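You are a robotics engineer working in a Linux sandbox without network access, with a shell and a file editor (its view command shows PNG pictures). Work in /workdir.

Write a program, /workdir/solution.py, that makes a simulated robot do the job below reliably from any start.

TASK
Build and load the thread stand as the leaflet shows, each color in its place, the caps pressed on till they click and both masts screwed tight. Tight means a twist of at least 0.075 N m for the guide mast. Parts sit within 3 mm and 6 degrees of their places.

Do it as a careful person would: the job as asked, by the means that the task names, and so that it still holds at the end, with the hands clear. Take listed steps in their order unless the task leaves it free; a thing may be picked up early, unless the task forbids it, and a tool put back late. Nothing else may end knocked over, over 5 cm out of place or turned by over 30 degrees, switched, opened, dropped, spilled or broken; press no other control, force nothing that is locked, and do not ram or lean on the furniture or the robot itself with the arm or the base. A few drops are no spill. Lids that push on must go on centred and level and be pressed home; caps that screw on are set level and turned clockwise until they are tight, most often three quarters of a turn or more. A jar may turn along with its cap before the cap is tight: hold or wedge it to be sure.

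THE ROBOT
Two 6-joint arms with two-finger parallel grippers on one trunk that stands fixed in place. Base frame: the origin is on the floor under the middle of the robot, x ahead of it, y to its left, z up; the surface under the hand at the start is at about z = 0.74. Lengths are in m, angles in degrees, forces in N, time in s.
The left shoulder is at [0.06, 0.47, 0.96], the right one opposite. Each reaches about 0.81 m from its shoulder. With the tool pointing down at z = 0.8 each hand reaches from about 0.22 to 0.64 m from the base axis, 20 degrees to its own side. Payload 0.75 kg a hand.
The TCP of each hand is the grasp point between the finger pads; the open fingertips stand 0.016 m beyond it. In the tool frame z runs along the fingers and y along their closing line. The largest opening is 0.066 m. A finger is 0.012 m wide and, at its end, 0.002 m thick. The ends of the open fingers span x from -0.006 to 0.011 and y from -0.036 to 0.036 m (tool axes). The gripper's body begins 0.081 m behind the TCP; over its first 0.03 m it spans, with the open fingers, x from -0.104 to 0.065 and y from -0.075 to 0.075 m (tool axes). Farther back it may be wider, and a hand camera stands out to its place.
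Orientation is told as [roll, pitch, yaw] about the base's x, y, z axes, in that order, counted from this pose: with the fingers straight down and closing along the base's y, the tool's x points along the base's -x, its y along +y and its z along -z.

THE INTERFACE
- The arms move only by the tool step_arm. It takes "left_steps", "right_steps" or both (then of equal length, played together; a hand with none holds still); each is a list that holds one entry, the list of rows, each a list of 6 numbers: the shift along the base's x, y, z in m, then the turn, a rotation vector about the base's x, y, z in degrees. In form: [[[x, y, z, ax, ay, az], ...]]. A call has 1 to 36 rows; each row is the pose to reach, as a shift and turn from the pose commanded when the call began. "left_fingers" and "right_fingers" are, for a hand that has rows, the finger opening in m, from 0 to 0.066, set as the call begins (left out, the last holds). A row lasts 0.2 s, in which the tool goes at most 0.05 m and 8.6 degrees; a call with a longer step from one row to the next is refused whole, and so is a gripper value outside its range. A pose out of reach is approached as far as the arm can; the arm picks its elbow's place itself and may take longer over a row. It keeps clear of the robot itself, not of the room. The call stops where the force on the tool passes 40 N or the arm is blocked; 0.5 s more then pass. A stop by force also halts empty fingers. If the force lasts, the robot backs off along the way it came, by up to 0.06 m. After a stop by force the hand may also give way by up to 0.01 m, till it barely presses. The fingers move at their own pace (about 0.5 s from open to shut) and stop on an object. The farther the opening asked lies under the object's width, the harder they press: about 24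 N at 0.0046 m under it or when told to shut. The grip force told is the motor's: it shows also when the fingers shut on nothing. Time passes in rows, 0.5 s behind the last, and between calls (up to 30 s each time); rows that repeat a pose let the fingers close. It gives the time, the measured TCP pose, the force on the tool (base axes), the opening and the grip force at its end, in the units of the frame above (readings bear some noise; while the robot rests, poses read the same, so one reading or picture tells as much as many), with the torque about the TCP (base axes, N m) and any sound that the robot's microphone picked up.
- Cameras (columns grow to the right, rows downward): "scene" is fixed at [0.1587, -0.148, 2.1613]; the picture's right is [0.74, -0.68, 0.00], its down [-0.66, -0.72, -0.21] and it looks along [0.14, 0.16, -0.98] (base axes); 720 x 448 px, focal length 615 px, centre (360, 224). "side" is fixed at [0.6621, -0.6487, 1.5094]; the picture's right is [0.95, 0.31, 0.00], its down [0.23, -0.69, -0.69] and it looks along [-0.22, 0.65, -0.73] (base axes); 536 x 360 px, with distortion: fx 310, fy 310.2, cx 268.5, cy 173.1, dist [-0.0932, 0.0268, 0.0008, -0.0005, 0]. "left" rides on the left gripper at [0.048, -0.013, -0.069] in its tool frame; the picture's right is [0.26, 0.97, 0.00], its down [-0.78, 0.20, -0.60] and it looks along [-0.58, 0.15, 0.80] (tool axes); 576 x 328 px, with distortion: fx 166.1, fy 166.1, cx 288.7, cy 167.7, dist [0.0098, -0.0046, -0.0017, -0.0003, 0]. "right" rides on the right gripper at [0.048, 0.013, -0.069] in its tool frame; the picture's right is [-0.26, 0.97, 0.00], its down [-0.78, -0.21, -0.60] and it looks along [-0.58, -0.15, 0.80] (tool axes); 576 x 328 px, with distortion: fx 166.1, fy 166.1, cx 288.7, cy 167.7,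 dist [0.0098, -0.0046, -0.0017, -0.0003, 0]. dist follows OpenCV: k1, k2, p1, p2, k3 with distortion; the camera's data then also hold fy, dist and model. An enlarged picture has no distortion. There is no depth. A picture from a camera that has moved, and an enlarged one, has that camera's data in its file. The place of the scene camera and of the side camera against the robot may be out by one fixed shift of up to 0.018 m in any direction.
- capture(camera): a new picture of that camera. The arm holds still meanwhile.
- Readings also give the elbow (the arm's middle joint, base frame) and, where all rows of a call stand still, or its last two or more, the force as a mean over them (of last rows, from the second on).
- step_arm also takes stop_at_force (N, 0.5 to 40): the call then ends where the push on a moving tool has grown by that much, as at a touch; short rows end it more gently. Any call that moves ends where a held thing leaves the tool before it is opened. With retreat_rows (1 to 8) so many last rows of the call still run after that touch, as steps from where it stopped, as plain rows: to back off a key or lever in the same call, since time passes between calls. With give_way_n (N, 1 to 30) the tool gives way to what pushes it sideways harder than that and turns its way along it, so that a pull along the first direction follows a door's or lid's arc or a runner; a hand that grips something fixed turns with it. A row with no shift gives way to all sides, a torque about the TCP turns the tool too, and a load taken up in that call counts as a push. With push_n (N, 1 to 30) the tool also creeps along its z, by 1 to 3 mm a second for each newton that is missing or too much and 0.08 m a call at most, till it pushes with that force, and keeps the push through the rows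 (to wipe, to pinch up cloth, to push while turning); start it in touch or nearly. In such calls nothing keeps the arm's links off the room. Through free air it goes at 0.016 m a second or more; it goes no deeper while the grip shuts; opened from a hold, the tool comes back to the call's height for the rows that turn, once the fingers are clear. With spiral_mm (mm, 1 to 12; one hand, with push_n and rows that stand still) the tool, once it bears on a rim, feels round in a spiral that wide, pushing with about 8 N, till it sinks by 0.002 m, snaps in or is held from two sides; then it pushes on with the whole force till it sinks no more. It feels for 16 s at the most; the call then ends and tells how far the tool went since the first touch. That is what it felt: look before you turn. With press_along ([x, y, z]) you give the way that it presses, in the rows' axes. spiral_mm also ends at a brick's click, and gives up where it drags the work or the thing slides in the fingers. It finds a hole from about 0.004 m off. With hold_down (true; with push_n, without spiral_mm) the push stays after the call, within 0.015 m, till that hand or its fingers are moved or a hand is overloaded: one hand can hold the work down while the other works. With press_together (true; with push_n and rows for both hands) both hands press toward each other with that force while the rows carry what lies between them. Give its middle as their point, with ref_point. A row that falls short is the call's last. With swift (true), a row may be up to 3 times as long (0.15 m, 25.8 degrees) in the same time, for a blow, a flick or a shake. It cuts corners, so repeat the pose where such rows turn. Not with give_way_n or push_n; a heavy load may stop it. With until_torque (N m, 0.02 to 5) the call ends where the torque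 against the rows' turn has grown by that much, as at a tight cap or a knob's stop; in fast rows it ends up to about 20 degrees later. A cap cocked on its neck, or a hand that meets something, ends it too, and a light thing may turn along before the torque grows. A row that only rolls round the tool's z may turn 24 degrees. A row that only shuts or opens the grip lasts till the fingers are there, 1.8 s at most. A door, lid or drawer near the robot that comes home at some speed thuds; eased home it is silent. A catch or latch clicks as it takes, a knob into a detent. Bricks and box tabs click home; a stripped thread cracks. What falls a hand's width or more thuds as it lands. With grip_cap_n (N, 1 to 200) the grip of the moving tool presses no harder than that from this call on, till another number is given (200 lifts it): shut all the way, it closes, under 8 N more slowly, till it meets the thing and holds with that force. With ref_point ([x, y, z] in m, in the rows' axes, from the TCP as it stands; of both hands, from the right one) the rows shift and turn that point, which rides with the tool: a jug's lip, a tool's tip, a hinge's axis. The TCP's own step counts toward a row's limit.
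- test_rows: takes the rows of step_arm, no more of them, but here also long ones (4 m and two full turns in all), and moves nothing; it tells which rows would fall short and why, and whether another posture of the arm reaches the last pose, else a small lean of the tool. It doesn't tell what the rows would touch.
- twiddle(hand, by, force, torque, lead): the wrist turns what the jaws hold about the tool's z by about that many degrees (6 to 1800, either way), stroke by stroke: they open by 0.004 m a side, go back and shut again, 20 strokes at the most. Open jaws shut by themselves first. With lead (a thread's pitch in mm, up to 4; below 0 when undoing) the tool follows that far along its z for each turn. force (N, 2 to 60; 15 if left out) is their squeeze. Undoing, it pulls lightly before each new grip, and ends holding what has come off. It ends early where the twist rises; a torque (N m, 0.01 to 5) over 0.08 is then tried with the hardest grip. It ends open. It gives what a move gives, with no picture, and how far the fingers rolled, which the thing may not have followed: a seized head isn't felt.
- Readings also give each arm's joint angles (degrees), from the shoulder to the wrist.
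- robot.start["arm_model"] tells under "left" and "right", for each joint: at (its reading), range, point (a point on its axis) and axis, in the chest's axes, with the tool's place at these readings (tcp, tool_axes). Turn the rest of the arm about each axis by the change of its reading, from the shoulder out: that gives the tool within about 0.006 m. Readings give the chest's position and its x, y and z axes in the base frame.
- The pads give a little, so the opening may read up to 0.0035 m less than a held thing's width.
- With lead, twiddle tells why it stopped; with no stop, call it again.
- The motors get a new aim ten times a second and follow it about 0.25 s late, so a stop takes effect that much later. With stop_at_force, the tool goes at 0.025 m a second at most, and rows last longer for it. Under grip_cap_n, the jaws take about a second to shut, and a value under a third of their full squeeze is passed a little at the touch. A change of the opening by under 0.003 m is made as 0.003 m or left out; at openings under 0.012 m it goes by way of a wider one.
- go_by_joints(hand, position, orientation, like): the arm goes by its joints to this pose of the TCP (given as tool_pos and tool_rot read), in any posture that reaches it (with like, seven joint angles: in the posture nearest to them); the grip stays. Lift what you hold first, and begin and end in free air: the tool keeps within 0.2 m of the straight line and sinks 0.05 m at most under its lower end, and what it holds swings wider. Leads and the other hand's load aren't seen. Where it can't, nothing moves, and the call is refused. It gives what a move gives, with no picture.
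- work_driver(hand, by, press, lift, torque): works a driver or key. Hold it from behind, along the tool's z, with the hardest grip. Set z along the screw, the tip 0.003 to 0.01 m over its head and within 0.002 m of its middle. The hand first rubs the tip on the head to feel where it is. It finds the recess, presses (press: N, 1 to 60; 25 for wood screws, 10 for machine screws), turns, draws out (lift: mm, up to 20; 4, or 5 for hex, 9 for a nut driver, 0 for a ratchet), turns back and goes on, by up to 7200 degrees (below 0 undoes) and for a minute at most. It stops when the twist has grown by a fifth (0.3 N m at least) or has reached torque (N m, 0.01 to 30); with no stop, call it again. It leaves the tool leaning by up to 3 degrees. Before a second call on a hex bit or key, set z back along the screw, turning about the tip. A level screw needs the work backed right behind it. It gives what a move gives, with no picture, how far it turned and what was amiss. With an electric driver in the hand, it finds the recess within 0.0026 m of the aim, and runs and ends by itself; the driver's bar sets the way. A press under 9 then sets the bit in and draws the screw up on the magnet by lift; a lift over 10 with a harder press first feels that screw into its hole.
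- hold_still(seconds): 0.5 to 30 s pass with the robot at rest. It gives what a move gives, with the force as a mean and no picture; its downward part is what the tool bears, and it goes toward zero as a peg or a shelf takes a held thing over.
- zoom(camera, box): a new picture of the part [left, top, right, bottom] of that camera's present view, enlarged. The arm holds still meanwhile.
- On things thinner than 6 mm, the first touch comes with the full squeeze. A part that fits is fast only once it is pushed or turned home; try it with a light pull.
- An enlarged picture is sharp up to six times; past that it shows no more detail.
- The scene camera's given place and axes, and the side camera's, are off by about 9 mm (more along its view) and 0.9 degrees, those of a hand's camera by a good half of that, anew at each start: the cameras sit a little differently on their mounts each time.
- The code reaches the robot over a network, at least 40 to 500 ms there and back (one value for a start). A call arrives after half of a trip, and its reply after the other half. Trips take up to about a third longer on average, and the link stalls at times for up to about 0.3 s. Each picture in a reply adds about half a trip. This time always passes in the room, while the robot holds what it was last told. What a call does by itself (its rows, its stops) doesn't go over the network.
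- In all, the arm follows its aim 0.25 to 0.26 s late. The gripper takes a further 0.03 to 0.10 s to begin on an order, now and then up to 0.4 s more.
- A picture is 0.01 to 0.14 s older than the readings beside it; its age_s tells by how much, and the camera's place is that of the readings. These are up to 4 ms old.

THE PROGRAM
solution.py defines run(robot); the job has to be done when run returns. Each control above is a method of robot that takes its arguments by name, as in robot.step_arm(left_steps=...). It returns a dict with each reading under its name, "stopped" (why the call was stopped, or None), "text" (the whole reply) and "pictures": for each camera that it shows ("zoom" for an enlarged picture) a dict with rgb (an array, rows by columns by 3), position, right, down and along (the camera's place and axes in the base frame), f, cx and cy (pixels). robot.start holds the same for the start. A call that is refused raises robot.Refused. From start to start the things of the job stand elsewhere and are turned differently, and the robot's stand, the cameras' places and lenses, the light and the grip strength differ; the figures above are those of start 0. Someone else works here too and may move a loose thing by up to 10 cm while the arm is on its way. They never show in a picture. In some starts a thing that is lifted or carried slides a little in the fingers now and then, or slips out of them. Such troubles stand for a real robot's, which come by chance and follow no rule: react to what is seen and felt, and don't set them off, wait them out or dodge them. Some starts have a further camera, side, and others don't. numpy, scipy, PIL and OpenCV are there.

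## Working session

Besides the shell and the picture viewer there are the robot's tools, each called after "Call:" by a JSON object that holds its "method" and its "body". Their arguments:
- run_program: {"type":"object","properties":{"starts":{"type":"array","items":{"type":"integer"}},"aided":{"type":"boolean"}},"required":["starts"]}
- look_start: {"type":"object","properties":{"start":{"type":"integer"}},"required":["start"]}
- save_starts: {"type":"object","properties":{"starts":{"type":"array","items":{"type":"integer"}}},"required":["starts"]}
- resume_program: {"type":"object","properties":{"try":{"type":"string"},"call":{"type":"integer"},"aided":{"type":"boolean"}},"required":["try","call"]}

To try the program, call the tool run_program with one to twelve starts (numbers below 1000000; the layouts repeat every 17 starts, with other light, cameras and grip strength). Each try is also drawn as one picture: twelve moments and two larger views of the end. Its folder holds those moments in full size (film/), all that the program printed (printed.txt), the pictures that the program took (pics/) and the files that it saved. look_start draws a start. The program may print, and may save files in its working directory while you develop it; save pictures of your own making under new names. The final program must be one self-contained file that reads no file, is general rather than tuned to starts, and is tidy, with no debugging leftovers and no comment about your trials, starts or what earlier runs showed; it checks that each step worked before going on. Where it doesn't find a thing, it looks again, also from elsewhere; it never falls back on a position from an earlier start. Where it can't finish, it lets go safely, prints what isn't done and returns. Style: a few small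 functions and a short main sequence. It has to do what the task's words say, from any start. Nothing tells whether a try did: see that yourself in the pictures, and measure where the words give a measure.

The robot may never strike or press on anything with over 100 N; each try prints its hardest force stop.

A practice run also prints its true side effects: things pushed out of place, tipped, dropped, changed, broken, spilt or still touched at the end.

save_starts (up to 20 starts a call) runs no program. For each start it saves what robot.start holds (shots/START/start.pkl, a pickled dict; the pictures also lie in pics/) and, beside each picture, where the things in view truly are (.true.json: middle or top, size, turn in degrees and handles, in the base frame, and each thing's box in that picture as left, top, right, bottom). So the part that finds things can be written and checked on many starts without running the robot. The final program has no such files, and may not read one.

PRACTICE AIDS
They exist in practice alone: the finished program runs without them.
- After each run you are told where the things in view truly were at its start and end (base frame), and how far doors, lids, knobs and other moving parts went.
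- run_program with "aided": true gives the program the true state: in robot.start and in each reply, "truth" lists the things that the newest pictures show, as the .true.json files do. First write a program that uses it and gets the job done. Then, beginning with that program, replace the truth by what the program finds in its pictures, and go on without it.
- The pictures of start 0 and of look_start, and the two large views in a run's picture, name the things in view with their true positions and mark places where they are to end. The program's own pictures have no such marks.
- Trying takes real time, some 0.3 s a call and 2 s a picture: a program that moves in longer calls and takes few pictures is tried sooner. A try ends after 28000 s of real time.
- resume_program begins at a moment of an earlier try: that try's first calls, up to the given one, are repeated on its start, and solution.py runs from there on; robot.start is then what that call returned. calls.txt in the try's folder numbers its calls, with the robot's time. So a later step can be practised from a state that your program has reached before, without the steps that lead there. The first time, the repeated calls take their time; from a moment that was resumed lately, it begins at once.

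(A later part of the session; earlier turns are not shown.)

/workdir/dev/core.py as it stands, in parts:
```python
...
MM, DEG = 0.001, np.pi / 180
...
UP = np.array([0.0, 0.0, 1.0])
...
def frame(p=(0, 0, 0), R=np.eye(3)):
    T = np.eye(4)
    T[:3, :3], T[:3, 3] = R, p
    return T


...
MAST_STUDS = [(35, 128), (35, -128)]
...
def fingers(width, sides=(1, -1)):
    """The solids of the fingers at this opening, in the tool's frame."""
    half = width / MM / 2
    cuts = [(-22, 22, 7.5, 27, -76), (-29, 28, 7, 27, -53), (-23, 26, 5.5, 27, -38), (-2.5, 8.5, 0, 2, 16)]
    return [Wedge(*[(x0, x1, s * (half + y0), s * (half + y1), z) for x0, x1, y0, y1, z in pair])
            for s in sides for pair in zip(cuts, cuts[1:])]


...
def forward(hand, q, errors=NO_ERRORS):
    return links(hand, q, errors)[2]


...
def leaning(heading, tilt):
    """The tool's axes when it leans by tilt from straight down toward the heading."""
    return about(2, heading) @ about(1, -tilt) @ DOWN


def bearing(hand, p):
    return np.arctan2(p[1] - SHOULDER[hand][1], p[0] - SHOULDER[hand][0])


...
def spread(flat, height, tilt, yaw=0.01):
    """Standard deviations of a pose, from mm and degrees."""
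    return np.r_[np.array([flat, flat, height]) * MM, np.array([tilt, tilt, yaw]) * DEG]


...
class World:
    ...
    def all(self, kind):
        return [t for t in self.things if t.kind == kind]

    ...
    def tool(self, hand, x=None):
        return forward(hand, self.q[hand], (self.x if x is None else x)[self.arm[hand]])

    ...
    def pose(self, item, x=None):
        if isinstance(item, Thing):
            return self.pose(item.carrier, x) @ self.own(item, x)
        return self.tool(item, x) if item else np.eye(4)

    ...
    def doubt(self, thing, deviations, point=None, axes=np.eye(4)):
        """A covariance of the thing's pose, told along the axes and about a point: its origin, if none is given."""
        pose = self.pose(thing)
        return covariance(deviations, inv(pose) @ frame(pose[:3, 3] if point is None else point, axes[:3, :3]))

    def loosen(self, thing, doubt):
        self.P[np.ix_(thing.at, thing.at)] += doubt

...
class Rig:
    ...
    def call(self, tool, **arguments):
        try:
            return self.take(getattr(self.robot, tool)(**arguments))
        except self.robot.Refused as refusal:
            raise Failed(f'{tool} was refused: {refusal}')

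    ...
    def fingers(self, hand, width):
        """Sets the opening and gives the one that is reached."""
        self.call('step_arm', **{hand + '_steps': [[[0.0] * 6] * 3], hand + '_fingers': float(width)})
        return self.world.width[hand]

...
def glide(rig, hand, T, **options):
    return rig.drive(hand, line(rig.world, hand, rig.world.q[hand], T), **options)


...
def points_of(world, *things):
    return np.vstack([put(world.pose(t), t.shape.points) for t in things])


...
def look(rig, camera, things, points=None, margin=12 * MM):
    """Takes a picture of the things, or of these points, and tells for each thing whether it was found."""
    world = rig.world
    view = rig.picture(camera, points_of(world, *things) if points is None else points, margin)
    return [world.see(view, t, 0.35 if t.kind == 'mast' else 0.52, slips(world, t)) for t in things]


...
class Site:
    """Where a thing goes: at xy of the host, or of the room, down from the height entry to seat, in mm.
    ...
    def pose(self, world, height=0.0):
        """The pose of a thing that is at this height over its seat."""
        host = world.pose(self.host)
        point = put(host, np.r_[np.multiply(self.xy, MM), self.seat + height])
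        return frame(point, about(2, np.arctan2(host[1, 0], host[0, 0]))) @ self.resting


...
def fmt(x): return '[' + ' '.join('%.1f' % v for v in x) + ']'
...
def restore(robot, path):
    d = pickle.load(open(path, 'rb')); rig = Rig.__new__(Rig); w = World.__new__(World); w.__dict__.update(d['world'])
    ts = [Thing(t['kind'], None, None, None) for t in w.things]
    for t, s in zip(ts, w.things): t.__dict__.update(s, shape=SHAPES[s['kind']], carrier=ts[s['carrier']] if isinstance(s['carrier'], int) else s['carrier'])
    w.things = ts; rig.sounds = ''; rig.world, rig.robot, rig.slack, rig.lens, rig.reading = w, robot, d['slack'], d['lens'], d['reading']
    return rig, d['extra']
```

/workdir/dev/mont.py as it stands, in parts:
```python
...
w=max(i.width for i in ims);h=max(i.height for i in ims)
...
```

```bash
cd /workdir && cat src/70_plan.py src/75_handle.py src/77_fasten.py src/80_job.py
```

```text
# ---------------------------------------------------------------- choosing hands, grips and stops

PAD = np.array([4, 0, 9]) * MM
# For each kind: the height at which it is best gripped, its width there, and the opening that passes over it, in mm.
GRIPS = {'cone pin': (66, 8, 24), 'spool pin': (52, 8, 24), 'seat': (21, 20.5, 38), 'cone': (48, 35, 54),
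         'reel': (36, 31.5, 50), 'cap': (12, 17, 32), 'bobbin': (10, 20.8, 36), 'mast': (105, 14, 32), 'guide': (6, 22, 36)}

# A way to hold a thing: its cost so far, its further cost at the goal, the tool's pose in the thing's frame before
# and after the closing fingers have squared the thing, and the tool's poses in the room for taking and putting it.
Hold = namedtuple('Hold', 'cost fitting hand grip squared tools')


class Site:
    """Where a thing goes: at xy of the host, or of the room, down from the height entry to seat, in mm.

    It is let go the height short over its seat.
    """

    def __init__(self, host, xy, entry, seat, short=0, resting=np.eye(4)):
        self.host, self.xy, self.resting = host, xy, resting
        self.seat, self.depth, self.short = seat * MM, (entry - seat) * MM, short * MM

    def pose(self, world, height=0.0):
        """The pose of a thing that is at this height over its seat."""
        host = world.pose(self.host)
        point = put(host, np.r_[np.multiply(self.xy, MM), self.seat + height])
        return frame(point, about(2, np.arctan2(host[1, 0], host[0, 0]))) @ self.resting


def grip_pose(point, R, depth=0):
    """The tool's pose in the frame of a thing that it holds at this point."""
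    return frame(np.array(point) * MM, R) @ frame(-PAD - depth * MM * UP)


@lru_cache(None)
def grips(kind, lying):
    """All the holds for a thing of this kind."""
    shape, height = SHAPES[kind], GRIPS[kind][0]
    if kind == 'guide':
        found = [(abs(roll) / 10 + abs(skew) / 3, (s / 60) ** 2, [0, s, height], leaning(90 * DEG, tilt * DEG), 1,
                  about(1, roll * DEG) @ about(2, skew * DEG))
                 for s in (0, -35, -65, -115, -132) for tilt in (0, 15, 30, 40, 47, 53)
                 for roll in (0, 10, -10, 20, -20, 28, -28) for skew in (0, 7, -7, 14, -14, 20, -20)]
    elif lying:
        found = [(abs(share - 0.4) * 3 + depth / 3 + abs(skew) / 4, np.inf,
                  [0, 0, share * shape.middle[2] * 2 / MM], leaning(0, tilt * DEG), depth, about(0, skew * DEG))
                 for share in (0.25, 0.4, 0.55, 0.7) for tilt in (-75, -60, -52, -45, 65, 75, 90, 105, 120, 130, 138)
                 for depth in (0, 3.5) for skew in (0, 25, -25)]
    else:
        found = [(0, ((tilt - 25) / 15 if kind == 'mast' else (tilt - 35) / 35) ** 2, [0, 0, height], leaning(0, tilt * DEG), 0, np.eye(3))
                 for tilt in (0, 8, 15, 25, 35, 43, 50, 57, 65, 75)]
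    palm = Shape(*PALM).points
    return [Hold(cost, fitting, hand, grip_pose(point, slant @ R, depth), grip_pose(point, R, depth), ())
            for cost, fitting, point, R, depth, slant in found
            if shape.distance(put(grip_pose(point, R, depth), palm)).min() > 3 * MM for hand in SIDE]


@lru_cache(None)
def spins(count):
    return np.array([frame(R=about(2, a)) for a in np.arange(count) * 2 * np.pi / count])


def strains(world, hand, tools, height):
    """How awkward each tool pose is for the arm that comes down to it from this height."""
    low = world.joints(hand, tools)
    high = world.joints(hand, raised(tools, height), low)
    room = np.minimum(joint_room(low), joint_room(high)) * (low[:, 4] * high[:, 4] > 0)
    return np.where(room > 0, (8 * DEG / (room + 2 * DEG)) ** 2 + 0.15 * (low[:, 3] ** 2 + low[:, 5] ** 2), np.inf)


class Planner:
    """Finds the holds with which a thing can be taken and put."""

    def __init__(self, world, thing):
        self.world, self.thing, self.things = world, thing, obstacles(world, thing)
        self.body = hand_shape(GRIPS[thing.kind][2] * MM).points
        self.turns = spins(48 if thing.kind in ROUND else 2)

    def crowding(self, hand, T, height):
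        """How tight the way down to the tool pose is."""
        points = arm_points(self.world, hand, self.world.joints(hand, T), self.body)
        if clearance(points, self.things) < 1.5 * MM:
            return np.inf
        gap = min(clearance(points + z * UP, self.things) for z in (10 * MM, height / 2, height))
        return (8 * MM / gap) ** 2 if gap > 2.5 * MM else np.inf

    def easiest(self, holds, pose, height=HOVER, count=1):
        """The cheapest of the holds for coming down from a height to the thing's pose, or to one that looks the same."""
        poses, queue, found = pose @ self.turns, [], {}
        for hand in {hold.hand for hold in holds}:
            own = [n for n, hold in enumerate(holds) if hold.hand == hand]
            tools = (poses @ np.array([holds[n].grip for n in own])[:, None]).reshape(-1, 4, 4)
            costs = np.repeat([holds[n].cost for n in own], len(poses)) + 8 * tools[:, 2, 1] ** 2
            costs += strains(self.world, hand, tools, height)
            queue += [(costs[i], own[i // len(poses)], i % len(poses), False) for i in np.flatnonzero(costs < 40)]
        heapq.heapify(queue)
        while queue and len(found) < count and queue[0][0] < 40:
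            cost, n, i, checked = heapq.heappop(queue)
            hold = holds[n]
            if checked:
                found.setdefault(n, hold._replace(cost=cost, grip=hold.squared, tools=(*hold.tools, poses[i] @ hold.grip)))
            elif n not in found:
                heapq.heappush(queue, (cost + self.crowding(hold.hand, poses[i] @ hold.grip, height), n, i, True))
        return list(found.values())

    def fitting(self, holds, site, count=1):
        holds = [hold._replace(cost=hold.cost + hold.fitting) for hold in holds]
        return self.easiest(holds, site.pose(self.world, site.short), site.depth + HOVER, count)

    def stops(self, site, lying):
        """Free sites where the thing may rest for a while, the nearest to its goal first."""
        world, kind, table = self.world, self.thing.kind, self.world.table_points()
        if 'pin' in kind and not lying:
            found = [Site(world.all('base')[0], xy, BASE_TOP, PIN_FOOT) for xy in CONE_HOLES + SPOOL_HOLES]
        else:
            ways = [np.eye(4)] if kind in ROUND else spins(24)[:12]
            if lying:
                ways = [raised(pose, -TABLE) for pose in resting(kind, True)[1::12]]
            found = [Site(None, p[:2] / MM, TABLE / MM, TABLE / MM, 0, way) for way in ways for p in table
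                     if p[0] < 0.62 and abs(p[1]) < 0.5]
        for stop in sorted(found, key=lambda s: norm((s.pose(world) - site.pose(world))[:2, 3])):
            points = put(stop.pose(world), self.thing.shape.points) + stop.depth * UP
            if (norm(points[::20, None, :2] - table[:, :2], axis=2).min(1).max() < 0.04 and
                    all(clearance(points + z * UP, self.things) > 25 * MM for z in (0.026, 0.06))):
                yield stop

    def detours(self, starts, ends, stops, best):
        """Legs to stops where one of the holds ends can take over, till none can be much cheaper than the best."""
        for n, stop in enumerate(stops if starts and ends else ()):
            if best < starts[0].cost + ends[0].cost + 4 + n / 30:
                break
            pose, height = stop.pose(self.world), stop.depth + HOVER
            for onward in self.easiest(ends, pose, height):
                for hold in self.easiest(starts, pose, height):
                    best = min(best, hold.cost + onward.cost + 2)
                    yield hold.cost + onward.cost + 2, hold, stop

    def next_leg(self, site):
        """A hold and the site to take the thing to with it: the goal, or a stop from which other holds get there."""
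        world, kind, pose = self.world, self.thing.kind, self.world.pose(self.thing)
        if self.thing.carrier in SIDE:
            grip = inv(world.own(self.thing))
            starts = [Hold(0, self.thing.fitting, self.thing.carrier, grip, grip, ())]
        else:
            starts = self.easiest(grips(kind, pose[2, 2] < 0.7), pose, count=16)
        legs = [(hold.cost, hold, site) for hold in self.fitting(starts, site)]
        best = legs[0][0] if legs else np.inf
        if best > 7:
            legs += self.detours(starts, self.fitting(grips(kind, False), site, 8), self.stops(site, False), best)
        if not legs and pose[2, 2] < 0.7:
            raising = [hold for hold in grips(kind, True) if hold.grip[2, 2] < -0.1]
            legs += self.detours(starts, raising, self.stops(site, True), best)
        TR['why'] = len(starts)  # DEV
        if not legs:
            raise Failed(f'no hand can bring the {self.thing} to its place')
        return min(legs, key=lambda leg: leg[0])[1:]


# ---------------------------------------------------------------- taking and putting

def holds(rig, hand, thing):
    return abs(rig.world.width[hand] + 1.3 * MM - GRIPS[thing.kind][1] * MM) < 3.5 * MM


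def grasp(rig, hand, thing):
    """Shuts the fingers on the thing, which squares it between them."""
    world = rig.world
    rig.fingers(hand, 0)
    trace('grip', thing, '%.1f' % (world.width[hand] / MM))  # DEV
    if not holds(rig, hand, thing):
        rig.fingers(hand, GRIPS[thing.kind][2] * MM)
        raise Failed(f'the fingers missed the {thing}')
    world.hand_over(thing, hand)
    tool, free = world.tool(hand), 2 if thing.kind in ROUND else 1
    world.loosen(thing, world.doubt(thing, np.r_[0.5 * MM, 4 * MM, 0.5 * MM, 8 * DEG, 0.7 * DEG, 8 * DEG], put(tool, PAD), tool))
    point = put(inv(world.own(thing)), PAD) * (np.arange(3) >= free)
    world.insist(lambda x: np.r_[put(world.own(thing, x), point)[1], world.own(thing, x)[1, free:3]], [thing],
                 [0.3 * MM] + [1 * DEG] * (3 - free))


def take(rig, thing, hold):
    """Comes down on the thing, looking as it goes, and grips it."""
    world, hand = rig.world, hold.hand
    relative = inv(world.pose(thing)) @ hold.tools[0]
    above = points_of(world, thing)[:, 2].max() + 25 * MM - hold.tools[0][2, 3]
    reach(rig, hand, hold.tools[0], max(HOVER, above), GRIPS[thing.kind][2] * MM)
    for height in (15 * MM, 0):
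        if not look(rig, hand, [thing])[0]:
            raise Failed(f'the {thing} is not where it was')
        glide(rig, hand, raised(world.pose(thing) @ relative, height))
    trace('at', fmt(untwist(inv(world.pose(thing) @ relative) @ world.tool(hand))[:3] / MM))  # DEV
    grasp(rig, hand, thing)
    thing.fitting = hold.fitting


def offset(world, thing, site):
    """Where the thing is against its seat."""
    return world.pose(thing)[:3, 3] - site.pose(world)[:3, 3]


def sight(rig, hand, thing, site):
    """Looks at the thing, at its site and at what is there; tells whether the thing and the base were found."""
    world, things = rig.world, [thing]
    if site.host and site.host.carrier:
        things = [site.host.carrier, site.host] + [t for t in world.things if t.carrier is site.host and t.done] + things
    elif site.host:
        things.insert(0, site.host)
    around = site.pose(world, site.depth)[:3, 3] + 30 * MM * np.r_[np.eye(3)[:2], -np.eye(3)]
    found = look(rig, hand, things, np.vstack([points_of(world, thing), around]))
    return found[0] and found[-1]


def lower(rig, thing, hold, site):
    """Carries the thing to its site and lets it down into it."""
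    world, hand = rig.world, hold.hand
    turned = inv(site.pose(world, site.short)) @ hold.tools[-1] @ world.own(thing)
    aim = lambda height: site.pose(world, height) @ turned @ inv(world.own(thing))
    reach(rig, hand, aim(site.depth), HOVER - 5 * MM)
    if not sight(rig, hand, thing, site):
        raise Failed(f'the {thing} or its place is not where it was')
    for _ in range(6):
        glide(rig, hand, aim(site.depth + 8 * MM))
        sight(rig, hand, thing, site)
        trace('over', fmt(offset(world, thing, site) / MM))  # DEV
        glide(rig, hand, aim(max(site.depth - 14 * MM, site.short - 2 * MM)), touching=True, pace=0.2)
        trace('read', fmt(offset(world, thing, site) / MM), fmt(rig.reading[hand + '_ft_force']))  # DEV
        sight(rig, hand, thing, site)
        trace('seen', fmt(offset(world, thing, site) / MM), 'entry %.0f' % (site.depth / MM))  # DEV
        if offset(world, thing, site)[2] < max(site.depth - 4 * MM, site.short + 2 * MM):
            break
    else:
        raise Failed(f'the {thing} does not go in')
    if offset(world, thing, site)[2] > site.short + 1.5 * MM:
        glide(rig, hand, aim(site.short - 2 * MM), touching=True, pace=0.2)
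        trace('down', fmt(offset(world, thing, site) / MM), fmt(rig.reading[hand + '_ft_force']))  # DEV


def press(rig, hand, point, force):
    """Presses straight down at a point that the hand holds, by bending each joint as far as that force would."""
    world = rig.world
    q, held = world.q[hand], put(inv(world.tool(hand)), point)
    slopes = jacobian(lambda q: put(forward(hand, q, world.x[world.arm[hand]]), held), q)[1]
    return rig.drive(hand, [q - force * slopes[2] / STIFFNESS], touching=True, pace=0.2)


def let_go(rig, hand, thing, site):
    """Opens the fingers, draws back and sees that the thing sits in its site."""
    world = rig.world
    world.hand_over(thing, site.host)
    rig.fingers(hand, GRIPS[thing.kind][2] * MM)
    if site.host:
        world.reset(thing, frame(np.r_[site.xy, 0] * MM + site.seat * UP, about(2, np.arctan2(thing.pose[1, 0], thing.pose[0, 0]))), site.host)
    world.loosen(thing, world.doubt(thing, spread(0.3, 0.4, 1 if 'pin' in thing.kind else 0.4) if site.host else spread(1.5, 1, 1)))
    rise(rig, hand, 30 * MM)
    seen = sight(rig, hand, thing, site)
    trace('left', thing, fmt(offset(world, thing, site) / MM), 'tilt', fmt(world.pose(thing)[:2, 2] / DEG))  # DEV
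    if not seen or (site.host and (norm(offset(world, thing, site)[:2]) > 3 * MM or offset(world, thing, site)[2] > 2.5 * MM)):
        raise Failed(f'the {thing} does not sit in its place')




# ---------------------------------------------------------------- pressing and screwing

TIGHT, TURNS, SWING = 0.075, 5, 70 * DEG


def heading_of(T):
    return np.arctan2(-T[0, 1], T[1, 1])


def swing_round(rig, hand, mast, goal, **options):
    """Swings the tool round the mast toward this heading from the arm's bearing; gives the angle that it managed."""
    world = rig.world
    axis, start = frame(world.pose(mast)[:3, 3]), world.tool(hand)
    angle = (bearing(hand, axis[:3, 3]) + goal - heading_of(start) + np.pi) % (2 * np.pi) - np.pi
    steps = 1 + int(abs(angle) / (7.5 * DEG))
    path, things = [world.q[hand]], obstacles(world, mast)
    for share in np.arange(1, steps + 1) / steps:
        q = world.joints(hand, axis @ frame(R=about(2, share * angle)) @ inv(axis) @ start, path[-1])
        if goal and (joint_room(q) < min(4 * DEG, joint_room(path[-1])) or abs(q - path[-1]).max() > 25 * DEG or
                     clearance(arm_points(world, hand, q, world.hand_shape(hand).points), things) < 8 * MM):
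            break
        path.append(q)
    rig.drive(hand, path, **options)
    return abs(angle) * (len(path) - 1) / steps


def stroke(rig, hand, mast, site, tilt, shut=True):
    """Takes a new grip on the mast and turns it clockwise; gives the angle and the twist that is felt half-way."""
    world, (height, _, opening) = rig.world, GRIPS['mast']
    rig.fingers(hand, opening * MM)
    swing_round(rig, hand, mast, SWING)
    world.loosen(mast, world.doubt(mast, spread(0.1, 0.5, 0.3)))
    world.loosen(site.host, world.doubt(site.host, spread(1.5, 0, 0, 0.5), world.pose(mast)[:3, 3]))
    if not look(rig, hand, [site.host, mast], points_of(world, mast), 25 * MM)[1]:
        raise Failed('the mast is not on its stud')
    glide(rig, hand, frame(site.pose(world)[:3, 3]) @ grip_pose([0, 0, height], leaning(heading_of(world.tool(hand)), tilt)))
    if shut:
        rig.fingers(hand, 0)
    angle = swing_round(rig, hand, mast, 0, touching=shut)
    felt = rig.reading[hand + '_torque'][2]
    if shut and not holds(rig, hand, mast):
        raise Failed('the fingers lost the mast')
    angle += swing_round(rig, hand, mast, -SWING, touching=shut)
    trace('stroke', int(shut), '%.0f' % (angle / DEG), felt, 'gap', fmt(offset(world, mast, site) / MM), 'tilt', fmt(world.pose(mast)[:2, 2] / DEG), 'base', fmt(world.pose(site.host)[:2, 3] / MM), 't%.0f' % rig.reading['clock'])  # DEV
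    return angle, felt


def screw(rig, hand, mast, site):
    """Turns the mast down its thread, and on till the fingers slip on it at a twist that is felt to be enough."""
    world = rig.world
    world.hand_over(mast, site.host)
    tilt = np.arccos(-world.tool(hand)[2, 2])
    turned = swing_round(rig, hand, mast, -SWING, touching=True)
    for _ in range(45):
        angle, felt = stroke(rig, hand, mast, site, tilt)
        turned += angle
        if turned > TURNS * 2 * np.pi and felt - stroke(rig, hand, mast, site, tilt, shut=False)[1] > TIGHT:
            swing_round(rig, hand, mast, 0)
            return
    raise Failed('the mast does not get tight')


def click_on(rig, hand, cap, site):
    """Presses the cap harder and harder till it clicks."""
    world, rig.sounds = rig.world, ''
    world.hand_over(cap, site.host)
    for force in range(10, 35, 4):
        press(rig, hand, site.pose(world)[:3, 3], force)
        trace('press', force, rig.sounds, fmt(rig.reading[hand + '_ft_force']))  # DEV
        if 'snap' in rig.sounds:
            rig.drive(hand, [world.q[hand]])
            return
    raise Failed('the cap does not click')


# ---------------------------------------------------------------- the job

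def recover(rig, thing):
    """Draws the hands back and finds out where things are."""
    world = rig.world
    if thing.carrier in SIDE and not holds(rig, thing.carrier, thing):
        world.reset(thing, frame([0, 0, -1]))
    for hand in SIDE:
        if thing.carrier != hand and world.width[hand] < (GRIPS[thing.kind][2] - 3) * MM:
            rig.fingers(hand, GRIPS[thing.kind][2] * MM)
    survey(rig, [thing] if thing.pose[2, 3] == -1 else [])


def advance(rig, thing, site, fasten):
    """Takes the thing up, or puts it in its site or at a stop on the way there."""
    world = rig.world
    hold, goal = Planner(world, thing).next_leg(site)
    trace('== leg', thing, hold.hand, 'cost %.1f' % hold.cost, 'goal' if goal is site else 'stop', 'held' if thing.carrier in SIDE else '', 't%.0f' % rig.reading['clock'])  # DEV
    if thing.carrier in SIDE:
        lower(rig, thing, hold, goal)
    else:
        engaged = fasten and thing.carrier is site.host
        take(rig, thing, hold)
        if not engaged:
            rise(rig, hold.hand, 35 * MM)
            look(rig, hold.hand, [thing])
            return
    if fasten and goal is site:
        fasten(rig, hold.hand, thing, site)
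    let_go(rig, hold.hand, thing, goal)
    thing.done = goal is site


def bring(rig, thing, site, fasten=None):
    """Gets the thing into its site, and tries again after a mishap."""
    mishaps = 0
    while not thing.done:
        try:
            advance(rig, thing, site, fasten)
        except Failed as trouble:
            mishaps += 1
            if mishaps > 5:
                raise
            print(f'Trying again, as {trouble}.')
            recover(rig, thing)


def furnish(world):
    """Adds what stands in or under the things that were found."""
    block, guide = world.all('block')[0], world.all('guide')[0]
    for kind, holes in BLOCK_HOLES.items():
        for xy in holes:
            pin = world.add(kind, frame(np.r_[xy, 6] * MM), block)
            world.loosen(pin, world.doubt(pin, spread(1, 0.5, 2)))
    world.add('rests', world.pose(guide))


def nearest(world, kind, site):
    """The loose thing of this kind that is nearest to the site."""
    goal = site.pose(world)[:3, 3]
    return min((t for t in world.all(kind) if not t.done), key=lambda t: norm(world.pose(t)[:3, 3] - goal))


def prepare(rig):
    world = rig.world
    survey(rig, [world.add(kind, frame([0, 0, -1])) for kind, count in COUNTS.items() for _ in range(count)])
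    furnish(world)
    for hand in ('right', 'left'):
        calibrate(rig, hand)
    for kind in HUES:
        tell_colours(rig, kind)


def fill(rig, kind, sites, colours=None, fasten=None):
    """Brings a thing of the kind to each site, beginning with the site that is farthest from where they lie."""
    world, placed = rig.world, {}
    middle = np.mean([world.pose(t)[:3, 3] for t in world.all(kind)], 0)
    for i in np.argsort([-norm(site.pose(world)[:3, 3] - middle) for site in sites]):
        placed[i] = next(t for t in world.all(kind) if t.colour == colours[i]) if colours else nearest(world, kind, sites[i])
        bring(rig, placed[i], sites[i], fasten)
    return [placed[i] for i in range(len(sites))]


def run(robot):
    rig = Rig(robot)
    prepare(rig)
    base = rig.world.all('base')[0]
    pins = fill(rig, 'cone pin', [Site(base, xy, BASE_TOP, PIN_FOOT) for xy in CONE_HOLES])
    fill(rig, 'seat', [Site(pin, (0, 0), 90, 13) for pin in pins])
    fill(rig, 'cone', [Site(pin, (0, 0), 90, 17) for pin in pins], ('red', 'yellow', 'blue'))
    pins = fill(rig, 'spool pin', [Site(base, xy, BASE_TOP, PIN_FOOT) for xy in SPOOL_HOLES])
    fill(rig, 'reel', [Site(pin, (0, 0), 76, 13) for pin in pins], ('green', 'pink'))
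    fill(rig, 'cap', [Site(pin, (0, 0), 76, 65, 3) for pin in pins], fasten=click_on)
    fill(rig, 'bobbin', [Site(base, BOBBIN_STUD, 38, BASE_TOP, 8)])
    checkpoint(rig, 'masts')  # DEV
    fill(rig, 'mast', [Site(base, xy, 35, BASE_TOP, 5) for xy in MAST_STUDS], fasten=screw)
    checkpoint(rig, 'guide')  # DEV
    fill(rig, 'guide', [Site(base, (35, 0), 195, 181)])
    for hand in SIDE:
        park(rig, hand)
```

```bash
cd /workdir && ls dev runs | head -150 && cat dev/build.py && cat /tmp/ed.py; cat dev/t_mast.py dev/t_cap.py dev/t_torque.py
```

```text
dev:
build.py
bundle.py
core.py
dims.py
layout0.pkl
layout1.pkl
layout10.pkl
layout11.pkl
layout12.pkl
layout13.pkl
layout14.pkl
layout15.pkl
layout16.pkl
layout2.pkl
layout3.pkl
layout4.pkl
layout5.pkl
layout6.pkl
layout7.pkl
layout8.pkl
layout9.pkl
lib0.py
maps.py
mont.py
pics.py
plan_all.py
replay.py
t_cap.py
t_close.py
t_collect.py
t_jit.py
t_mast.py
t_pin.py
t_prep.py
t_reach.py
t_torque.py
trace.py
vis0.py

runs:
002_start0
003_start0
004_start2
005_start2
006_start2
007_start2
008_start2
009_start2
010_start2
011_start17
011_start18
011_start19
011_start20
011_start21
011_start22
011_start23
011_start24
011_start25
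012_start26
012_start27
012_start28
012_start29
012_start30
012_start31
012_start32
012_start33
013_start28
014_start28
015_start28
016_start28
017_start28
018_start28
019_start28
020_start17
020_start22
020_start28
021_start22
021_start28
022_start22
022_start28
023_start22
023_start28
024_start22
025_start22
025_start28
026_start22
027_start22
028_start22
029_start34
029_start35
029_start39
029_start41
030_start35
031_start35
import sys, glob, re
"build.py [test.py | final]: joins src/*.py into solution.py (and dev/core.py for offline use)"
src = ''.join(open(f).read() for f in sorted(glob.glob('/workdir/src/*.py')))
arg = sys.argv[1] if len(sys.argv) > 1 else None
tr = open('/workdir/dev/trace.py').read()
open('/workdir/dev/core.py', 'w').write(src + tr)
if arg == 'final':
    out = ''.join(l for l in src.splitlines(True) if not l.rstrip().endswith('# DEV')).rstrip() + '\n'
elif arg == 'core':
    sys.exit()
else:
    out = src + tr + (open(arg).read() if arg else '') + '\nrun = spied(run)\n'
compile(out, 'solution.py', 'exec')
open('/workdir/solution.py', 'w').write(out)
print(len(out.splitlines()), 'lines')
def sub(p,a,b,n=1):
    p='/workdir/'+p; s=open(p).read(); assert a in s,(p,a); open(p,'w').write(s.replace(a,b) if n==0 else s.replace(a,b,n))
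def cut(p,a,b,new):
    p='/workdir/'+p; s=open(p).read(); i=s.index(a); j=s.index(b,i) if b else len(s); open(p,'w').write(s[:i]+new+s[j:])
def run(robot):
    TR['verbose']=2
    rig=Rig(robot); w=rig.world
    survey(rig, [w.add(kind, frame([0, 0, -1])) for kind, count in COUNTS.items() for _ in range(count)]); furnish(w)
    base=w.all('base')[0]
    calibrate(rig,'right'); calibrate(rig,'left')
    fill(rig, 'mast', [Site(base, xy, 35, BASE_TOP, 5) for xy in MAST_STUDS], fasten=screw)
    checkpoint(rig,'guide')
    site=Site(base, (35, 0), 195, 181); g=w.all('guide')[0]
    advance(rig,g,site,None); advance(rig,g,site,None)
    for hand in SIDE: park(rig, hand)
def quick(rig):
    world = rig.world
    survey(rig, [world.add(kind, frame([0, 0, -1])) for kind, count in COUNTS.items() for _ in range(count)])
    furnish(world)
def cap_test(rig,hand,thing,site):
    w=rig.world
    for f in (5,5,5,5,5,5):
        r=press(rig,hand,w.pose(thing)[:3,3],f); print('press',fmt(offset(w,thing,site)/MM),fmt(r[hand+'_ft_force']),np.round(r[hand+'_torque'],2))
        sight(rig,hand,thing,site); print('  seen',fmt(offset(w,thing,site)/MM))
    rig.drive(hand,[w.q[hand]]); sight(rig,hand,thing,site); print('relaxed',fmt(offset(w,thing,site)/MM),fmt(rig.reading[hand+'_ft_force']))
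def run(robot):
    TR['verbose']=2
    rig=Rig(robot); quick(rig); w=rig.world; base=w.all('base')[0]
    for hand in ('right','left'): calibrate(rig,hand)
    pins = fill(rig, 'spool pin', [Site(base, xy, BASE_TOP, PIN_FOOT) for xy in SPOOL_HOLES[1:]])
    fill(rig, 'reel', [Site(pin, (0, 0), 76, 13) for pin in pins])
    fill(rig, 'cap', [Site(pin, (0, 0), 76, 65,3) for pin in pins],finish=cap_test)
    fill(rig, 'bobbin', [Site(base, BOBBIN_STUD, 38, BASE_TOP, 8)])
    for hand in SIDE: park(rig, hand)
def run(robot):
    rig,ex=restore(robot,'/workdir/runs/029_start35/ck_guide.pkl'); w=rig.world; base=w.all('base')[0]
    m=min(w.all('mast'),key=lambda m:w.pose(m)[1,3]); hand='right'; site=Site(base, MAST_STUDS[1], 35, 21, 5)
    for tilt,dx,dz,height in ((25,0,0,125),):
        p=w.pose(m)[:3,3]
        rel=lambda:frame(site.pose(w)[:3,3])@grip_pose([0,0,height],leaning(bearing(hand,p)+h0*DEG,tilt*DEG))@frame([dx*MM,0,dz*MM])
        def again():
            w.loosen(base, w.doubt(base, spread(1.5, 0, 0, 0.5), p)); look(rig,hand,[base,m],points_of(w,m),25*MM); glide(rig,hand,rel())
        h0=30
        for k in range(4):
            glide(rig,hand,rel()); again(); rig.picture(hand,put(w.pose(m),[[0,0,.167]]),10*MM)
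            rig.fingers(hand,0); swing_round(rig,hand,m,(30-(6,6,10,20)[k])*DEG,touching=True); print(rig.reading[hand+'_torque']); rig.fingers(hand,.032)
        h0=0; glide(rig,hand,rel()); again(); rig.fingers(hand,0)
        for f in (0,5,10,15,20,25,30):
            press(rig,hand,put(w.tool(hand),PAD),f); print('press',f,fmt(w.tool(hand)[:3,3]/MM),rig.reading[hand+'_ft_force'],rig.reading[hand+'_gripper_force'])
        rig.drive(hand,[w.q[hand]]); rig.fingers(hand,.032)
```

```bash
cd /workdir && cat dev/trace.py dev/plan_all.py dev/mont.py dev/pics.py dev/replay.py; ls runs/031_start35 runs/031_start35/pics | tail -40; cat runs/031_start35/printed.txt
```

```text
# ---- dev only
import pickle, time, os, sys, traceback
np.set_printoptions(linewidth=220, suppress=True, precision=2)
TR = dict(n=0, calls=0, t0=time.time(), log=[], verbose=1, pics=0)
def fmt(x): return '[' + ' '.join('%.1f' % v for v in x) + ']'
def trace(kind, *a):
    if kind == 'see':
        view, shape, C, x, hiders, share, surprise, item, moved = a
        TR['n'] += 1
        name = getattr(item, 'kind', 'finger').replace(' ', '_')
        uv0 = view.outline(shape, C, hiders, 9)[1]; uv = view.outline(shape, C @ twist(x), hiders, 6)[1]
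        print('   see %d #%d %s %s n%d sh %.2f sur %.1f d%s r%s%s' % (TR['n'], TR['calls'], view.camera[0], name, len(uv), share, surprise, fmt(x[:3] / MM), fmt(x[3:] / DEG), ' MOVED %.0f' % moved if moved > 4 else ''))
        if TR.get('draw', 1):
            im = view.rgb.copy()
            for u, col in ((uv0, (255, 0, 0)), (uv, (0, 255, 0))):
                for p in u: cv2.circle(im, tuple(int(c) for c in p * 16), 11, col, -1, cv2.LINE_AA, 4)
            cv2.putText(im, '%d %s %s %.2f' % (TR['n'], view.camera, name, share), (4, 16), 0, .55, (0, 255, 255), 1, cv2.LINE_AA)
            cv2.imwrite(TR.get('dir', '') + 'see_%04d.jpg' % TR['n'], im[..., ::-1], [cv2.IMWRITE_JPEG_QUALITY, 88])
    elif kind == 'drive':
        hand, slack, err, r = a
        if TR['verbose'] > 1 or r['stopped']:
            print('   drive #%d %s t%.0f slack %s err %s F %s w %.1f %s' % (TR['calls'], hand[0], r['clock'], np.round(slack / DEG, 2), np.round(err / DEG, 2), fmt(r[hand + '_ft_force']), r[hand + '_width'] / MM, r['stopped'] or ''))
    elif kind == 'settle':
        if TR['verbose'] > 1: print('   settle', a[0][0], np.round(a[1], 2), np.round(a[2], 2))
    else:
        print('#%d' % TR['calls'], kind, *a)
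class Spy:
    "records every call; pictures are kept as png bytes"
    def __init__(s, robot):
        s.robot, s.start, s.Refused = robot, robot.start, robot.Refused
        TR['log'].append(('start', {}, s.pack(robot.start)))
    def pack(s, r):
        r = dict(r)
        r['pictures'] = {k: {**p, 'rgb': cv2.imencode('.jpg', p['rgb'], [cv2.IMWRITE_JPEG_QUALITY, 97, cv2.IMWRITE_JPEG_SAMPLING_FACTOR, cv2.IMWRITE_JPEG_SAMPLING_FACTOR_444])[1]} for k, p in r.get('pictures', {}).items()}
        return r
    def __getattr__(s, name):
        def f(**k):
            r = getattr(s.robot, name)(**k); TR['calls'] += 1
            TR['log'].append((name, k, s.pack(r)))
            extra = [l for l in r.get('text', '').splitlines() if not l.startswith(('clock', 'left', 'right', 'chest')) and name != 'zoom']
            if extra: print('#%d TEXT' % TR['calls'], extra)
            if 'truth' in r: TR['truth'] = r['truth']
            return r
        return f
def unpack(r):
    r = dict(r); r['pictures'] = {k: {**p, 'rgb': cv2.imdecode(p['rgb'], 1)} for k, p in r['pictures'].items()}; return r
def spied(main):
    def run(robot):
        out = sys.stdout; sys.stdout = open('trace.txt', 'w', buffering=1)
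        try: main(Spy(robot))
        except Exception as e: traceback.print_exc(file=sys.stdout); out.write('EXC %r\n' % e)
        finally:
            sys.stdout = out
            for l in open('trace.txt'):
                if l[0] not in ' #T' or l.startswith('Trying'): print(l[:110].rstrip())
            pickle.dump(TR['log'], open('log.pkl', 'wb')); print('real time %.0f s, cpu %.0f s, calls %d' % (time.time() - TR['t0'], time.process_time(), TR['calls']))
    return run
def checkpoint(rig, name, **extra):
    w = rig.world; ix = lambda c: w.things.index(c) if isinstance(c, Thing) else c
    things = [dict(t.__dict__, shape=None, carrier=ix(t.carrier)) for t in w.things]
    pickle.dump(dict(world={**w.__dict__, 'things': things}, slack=rig.slack, lens=rig.lens, reading={k: v for k, v in rig.reading.items() if k != 'pictures'}, extra=extra), open('ck_%s.pkl' % name, 'wb'))
    print('CK', name, 'call', TR['calls'])
def restore(robot, path):
    d = pickle.load(open(path, 'rb')); rig = Rig.__new__(Rig); w = World.__new__(World); w.__dict__.update(d['world'])
    ts = [Thing(t['kind'], None, None, None) for t in w.things]
    for t, s in zip(ts, w.things): t.__dict__.update(s, shape=SHAPES[s['kind']], carrier=ts[s['carrier']] if isinstance(s['carrier'], int) else s['carrier'])
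    w.things = ts; rig.sounds = ''; rig.world, rig.robot, rig.slack, rig.lens, rig.reading = w, robot, d['slack'], d['lens'], d['reading']
    return rig, d['extra']
import sys; sys.path.insert(0,'/workdir/dev')
from core import *
import itertools
def world_of(n):
    L,table=pickle.load(open('/workdir/dev/layout%d.pkl'%n,'rb')); w=World(np.eye(4)); w.table=table
    for h in SIDE: w.q[h]=parked(h); w.width[h]=.066
    for k,T in L: w.add(k,T)
    furnish(w); return w
def go(w,thing,site,out):
    for leg in range(3):
        t0=time.time()
        try: hold,stop=Planner(w,thing).next_leg(site)
        except Failed as e: out.append('**%s FAIL %s**'%(thing.kind,TR.get('why'))); break
        cost,hand,grip=hold.cost,hold.hand,hold.grip
        tilt=np.arctan2(grip[0,2],-grip[2,2])/DEG if thing.kind!='guide' else np.arccos(-grip[2,2])/DEG
        if thing.kind!='guide' and grip[1,1]*np.sign(grip[0,2])<0: tilt=-abs(tilt)
        p=put(grip,PAD)/MM
        if cost>7 or stop is not site or leg or thing.kind in('mast','guide'): out.append('%s%s%.0f'%(thing.kind[0]+thing.kind[-1] if leg==0 else '>',hand[0].upper(),tilt)+('@%.0f'%p[2] if thing.kind=='mast' else '@%.0f'%p[1] if thing.kind=='guide' else '')+':%.0f'%cost+('(%.0fs)'%(time.time()-t0) if time.time()-t0>3 else ''))
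        w.reset(thing,hold.tools[-1]@inv(hold.grip)); roll=np.arcsin(hold.tools[0][2,1])/DEG
        if abs(roll)>3: out[-1:]=[''.join(out[-1:])+'r%.0f'%roll]
        if stop is site: break
    w.reset(thing,site.pose(w)); thing.done=True
if __name__=='__main__':
  for n in map(int,sys.argv[1:]):
    w=world_of(n); base=w.all('base')[0]; out=[]; t0=time.time()
    def each(kind,sites):
        r=[]
        for s in sites: t=nearest(w,kind,s) if kind not in('cone','reel') else [t for t in w.all(kind) if not t.done][0]; go(w,t,s,out); r.append(t)
        return r
    far=lambda xys:sorted(xys,key=lambda xy:-put(w.pose(base),np.r_[xy,0]*MM)[1])
    pins=each('cone pin',[Site(base,xy,21,8) for xy in far(CONE_HOLES)])
    each('seat',[Site(p,(0,0),90,13) for p in pins[::-1]]); each('cone',[Site(p,(0,0),90,17) for p in pins[::-1]])
    pins=each('spool pin',[Site(base,xy,21,8) for xy in far(SPOOL_HOLES)])
    each('reel',[Site(p,(0,0),76,13) for p in pins[::-1]]); each('cap',[Site(p,(0,0),76,65) for p in pins])
    each('bobbin',[Site(base,BOBBIN_STUD,38,21,8)]); each('mast',[Site(base,xy,35,21) for xy in far(MAST_STUDS)])
    each('guide',[Site(base,(35,0),195,181)])
    print(n,'%.0fs'%(time.time()-t0),' '.join(out).replace(' >','>'),flush=True)
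import sys
from PIL import Image
# mont.py out cols scale files...
out,cols,scale=sys.argv[1],int(sys.argv[2]),float(sys.argv[3])
ims=[Image.open(f).convert('RGB') for f in sys.argv[4:]]
ims=[i.resize((int(i.width*scale),int(i.height*scale)),Image.LANCZOS) for i in ims]
w=max(i.width for i in ims);h=max(i.height for i in ims)
rows=(len(ims)+cols-1)//cols
M=Image.new('RGB',(w*cols,h*rows))
for k,i in enumerate(ims): M.paste(i,((k%cols)*w,(k//cols)*h))
M.save(out)
import sys; sys.path.insert(0,'/workdir/dev')
from bundle import *
"pics.py run cols scale call numbers..."
log=[l for l in load(sys.argv[1]) if l[0]!='note']; ims=[]
for n in map(int,sys.argv[4:]):
    p=unpack(log[n][2])['pictures']
    if not p: print(n,log[n][0],'no picture'); continue
    im=np.ascontiguousarray(list(p.values())[0]['rgb']); im=cv2.resize(im,(int(576*float(sys.argv[3])),int(328*float(sys.argv[3]))))
    cv2.putText(im,str(n),(4,16),0,.55,(0,255,255),1,cv2.LINE_AA); ims.append(im)
sheet(ims,int(sys.argv[2]))
import sys; sys.path.insert(0,'/workdir/dev')
from core import *
import core
KIND={'thread stand base':'base','thread guide':'guide','cone pin':'cone pin','spool pin':'spool pin','cone seat':'seat','thread cone':'cone','thread reel':'reel','wound bobbin':'bobbin'}
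class Fake:
    def __init__(s,start): s.start=start
def load(run):
    log=pickle.load(open(f'/workdir/runs/{run}/log.pkl','rb'))
    return log
def views(log):
    "yields (index, rig, view)"
    rig=Rig(Fake(unpack(log[0][2]))); w=rig.world
    yield 0,rig,None
    for i,(name,args,r) in enumerate(log[1:],1):
        if name=='zoom':
            p=unpack(r)['pictures']['zoom']; c=args['camera']
            if c in SIDE: w.moved(c,polish(c,camera_pose(p)@inv(w.mount[c]),w.q[c]))
            yield i,rig,view_of(c,p)
        elif 'left_tool_pos' in r: rig.take(r)
def mosaic_of(log):
    s=unpack(log[0][2])['pictures']['scene']
    tiles=[unpack(r)['pictures']['zoom'] for n,a,r in log if n=='zoom' and a['camera']=='scene'][:9]
    whole={k:3*s[k] for k in ('f','cx','cy')}; size=tuple(3*np.array(s['rgb'].shape[1::-1]))
    rgb=cv2.resize(s['rgb'],size)
    for t in tiles:
        k=whole['f']/t['f']
        M=np.array([[k,0,whole['cx']-.5-k*(t['cx']-.5)],[0,k,whole['cy']-.5-k*(t['cy']-.5)]])
        cv2.warpAffine(t['rgb'],M,size,rgb,borderMode=cv2.BORDER_TRANSPARENT)
    return view_of('scene',{**whole,'rgb':rgb}),camera_pose(s)
def topdown(v,C,px=.002,x=(1.1,.2),y=(.75,-.75)):
    X,Y=np.meshgrid(np.arange(x[0],x[1],-px),np.arange(y[0],y[1],-px),indexing='ij')
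    uv=v.pixels(put(inv(C),np.dstack([X,Y,0*X+TABLE])))
    return cv2.remap(cv2.GaussianBlur(v.rgb,(0,0),px*400),uv.astype(np.float32),None,cv2.INTER_LINEAR)
calls.txt
film
film.png
log.pkl
pics
printed.txt
see_0001.jpg
see_0002.jpg
see_0003.jpg
see_0004.jpg
see_0005.jpg
see_0006.jpg
see_0007.jpg
see_0008.jpg
see_0009.jpg
see_0010.jpg
solution.py
trace.txt

runs/031_start35/pics:
432_zoom.json
432_zoom.png
434_zoom.json
434_zoom.png
436_zoom.json
436_zoom.png
441_zoom.json
441_zoom.png
443_zoom.json
443_zoom.png
448_zoom.json
448_zoom.png
450_zoom.json
450_zoom.png
455_zoom.json
455_zoom.png
457_zoom.json
457_zoom.png
462_zoom.json
462_zoom.png
EXC Failed('the right hand was stopped: stopped in row 7 (right hand): the held thing left the tool; the commanded pose is now the measured one')
[-0.07, 0.37, 0.12]
[-0.07, 0.31, 0.14]
[-0.04, 0.26, 0.17]
[-0.01, 0.35, 0.17]
press 0 [512.8 -189.2 895.1] [10.4, 7.2, 0.4] 33.0
press 5 [512.7 -189.3 895.3] [8.5, 4.8, 9.9] 32.9
press 10 [511.6 -189.9 894.5] [7.4, 4.2, 10.4] 32.5
press 15 [507.9 -192.4 890.0] [13.2, 8.8, 11.6] 32.9
<run_path>.Failed: the right hand was stopped: stopped in row 7 (right hand): the held thing left the tool; th
real time 42 s, cpu 2 s, calls 37
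```

```bash
cd /workdir && cat > dev/t_torque.py <<'EOF'
def run(robot):
    rig,ex=restore(robot,'/workdir/runs/029_start35/ck_guide.pkl'); w=rig.world; base=w.all('base')[0]
    m=min(w.all('mast'),key=lambda m:w.pose(m)[1,3]); hand='right'; site=Site(base, MAST_STUDS[1], 35, 21, 5)
    p=w.pose(m)[:3,3]
    def place(x,height=120,h0=30):
        rel=lambda:frame(site.pose(w)[:3,3]+height*MM*UP,leaning(bearing(hand,p)+h0*DEG,0))@frame([-x*MM,0,-9*MM])
        glide(rig,hand,rel())
        for _ in range(2):
            w.loosen(base, w.doubt(base, spread(1.5, 0, 0, 0.5), p)); look(rig,hand,[base,m],points_of(w,m),25*MM); glide(rig,hand,rel())
    def roll(n,step):
        out=[]
        for k in range(n):
            a=w.tool(hand); z=forward(hand,w.q[hand])[:3,2]
            r=rig.call('step_arm',right_steps=[[[0,0,0,*(z*step).tolist()]]*4])
            out.append(np.dot(r['right_torque'],z))
        print('roll',np.round(out,2),fmt(r['right_ft_force']),r['right_width'],r['right_gripper_force'])
    for x in (1,4):
        place(x); roll(3,4); rig.fingers(hand,0); roll(12,4); rig.fingers(hand,.032); roll(3,4); rig.slack[hand]*=0
    for tq in (0.08,0.12,0.2):
        place(1)
        r=rig.call('twiddle',hand=hand,by=90,force=60,torque=tq,lead=1); print('twiddle',tq,[l for l in r['text'].splitlines() if not l.startswith(('clock', 'left', 'right', 'chest'))], r['stopped'])
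        rig.fingers(hand,.032); rig.slack[hand]*=0
EOF
python dev/build.py dev/t_torque.py; python dev/mont.py /tmp/m.png 3 0.8 runs/031_start35/pics/436_zoom.png runs/031_start35/pics/443_zoom.png runs/031_start35/pics/450_zoom.png runs/031_start35/pics/457_zoom.png runs/031_start35/pics/455_zoom.png runs/031_start35/pics/462_zoom.png
```

```text
1643 lines
```

View /tmp/m.png

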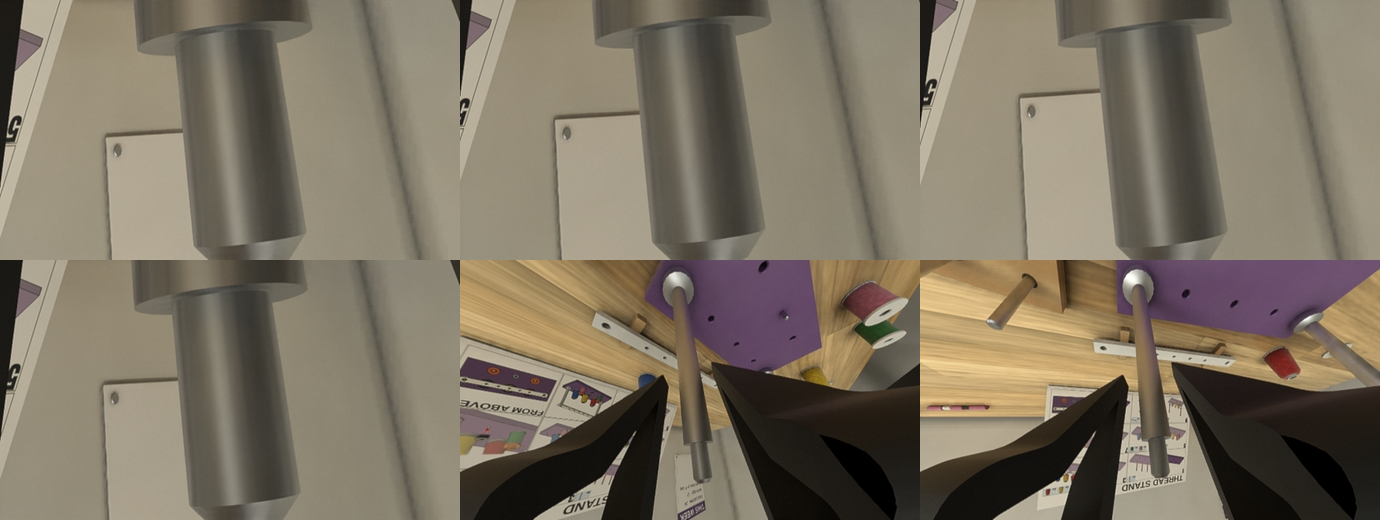

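Call:
{"method": "resume_program", "body": {"try": "029_start35", "call": 381}}

```text
start 35: the program ran to its end; ended at 944 s after 71 calls; force stops 0; side effects: none; picture: runs/032_start35/film.png
truly, at the start (base frame, m): thread stand base middle [0.468, -0.067, 0.759], turned -86.0 degrees; cone pin middle [0.537, -0.292, 0.791], turned -98.0 degrees; cone seat middle [0.313, -0.073, 0.756], turned 101.0 degrees; thread cone middle [0.563, 0.15, 0.775], turned -128.0 degrees; cone pin middle [0.53, -0.342, 0.791], turned -98.0 degrees; cone seat middle [0.519, 0.311, 0.756], turned -73.0 degrees; thread cone middle [0.392, 0.209, 0.775], turned -57.0 degrees; cone pin middle [0.523, -0.391, 0.791], turned -98.0 degrees; cone seat middle [0.352, 0.389, 0.756], turned 32.0 degrees; thread cone middle [0.701, -0.107, 0.775], turned -55.0 degrees; spool pin middle [0.484, -0.31, 0.784], turned -98.0 degrees; thread reel middle [0.307, 0.097, 0.765], turned 27.0 degrees; spool pin middle [0.477, -0.36, 0.784], turned -98.0 degrees; thread reel middle [0.334, 0.008, 0.765], turned -139.0 degrees; wound bobbin middle [0.405, -0.358, 0.746], turned -63.0 degrees; thread guide middle [0.604, -0.097, 0.756], turned -87.0 degrees
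truly, at the end (base frame, m): thread stand base middle [0.462, -0.066, 0.759], turned -85.0 degrees; cone pin middle [0.537, -0.292, 0.791], turned -98.0 degrees; cone seat middle [0.313, -0.073, 0.756], turned 101.0 degrees; thread cone middle [0.563, 0.15, 0.775], turned -128.0 degrees; cone pin middle [0.53, -0.342, 0.791], turned -98.0 degrees; cone seat middle [0.519, 0.311, 0.756], turned -73.0 degrees; thread cone middle [0.392, 0.209, 0.775], turned -57.0 degrees; cone pin middle [0.523, -0.391, 0.791], turned -98.0 degrees; cone seat middle [0.352, 0.389, 0.756], turned 32.0 degrees; thread cone middle [0.701, -0.107, 0.775], turned -55.0 degrees; spool pin middle [0.484, -0.31, 0.784], turned -98.0 degrees; thread reel middle [0.307, 0.097, 0.765], turned 27.0 degrees; spool pin middle [0.477, -0.36, 0.784], turned -98.0 degrees; thread reel middle [0.334, 0.008, 0.765], turned -139.0 degrees; wound bobbin middle [0.405, -0.358, 0.746], turned -63.0 degrees; thread guide middle [0.604, -0.097, 0.756], turned -87.0 degrees
roll [ 0.01 -0.01  0.01] [12.6 7.3 -0.2] 0.0316 0.1
roll [-0.22 -0.18 -0.11 -0.1  -0.02 -0.02 -0.1  -0.15 -0.19 -0.17 -0.11 -0.08] [3.9 2.5 0.9] 0.013 32.7
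roll [ 0.02 -0.01 -0.03] [6.5 3.8 -1.3] 0.0321 0.0
roll [-0.04 -0.01  0.02] [3.3 2.0 -2.4] 0.0321 0.0
roll [-0.15 -0.18 -0.17 -0.08 -0.11 -0.06 -0.11 -0.12 -0.17 -0.21 -0.15 -0.12] [4.4 -0.2 -0.2] 0.0129 33.1
roll [-0.08 -0.02 -0.01] [-0.3 -0.3 -2.8] 0.0319 0.1
twiddle 0.08 ['fingers rolled: 13.0', 'strokes: 2', 'stopped: the twist at the wrist rose to the torque asked
twiddle 0.12 ['fingers rolled: 90.0', 'strokes: 2'] None
twiddle 0.2 ['fingers rolled: 90.0', 'strokes: 2'] None
real time 123 s, cpu 3 s, calls 71
```

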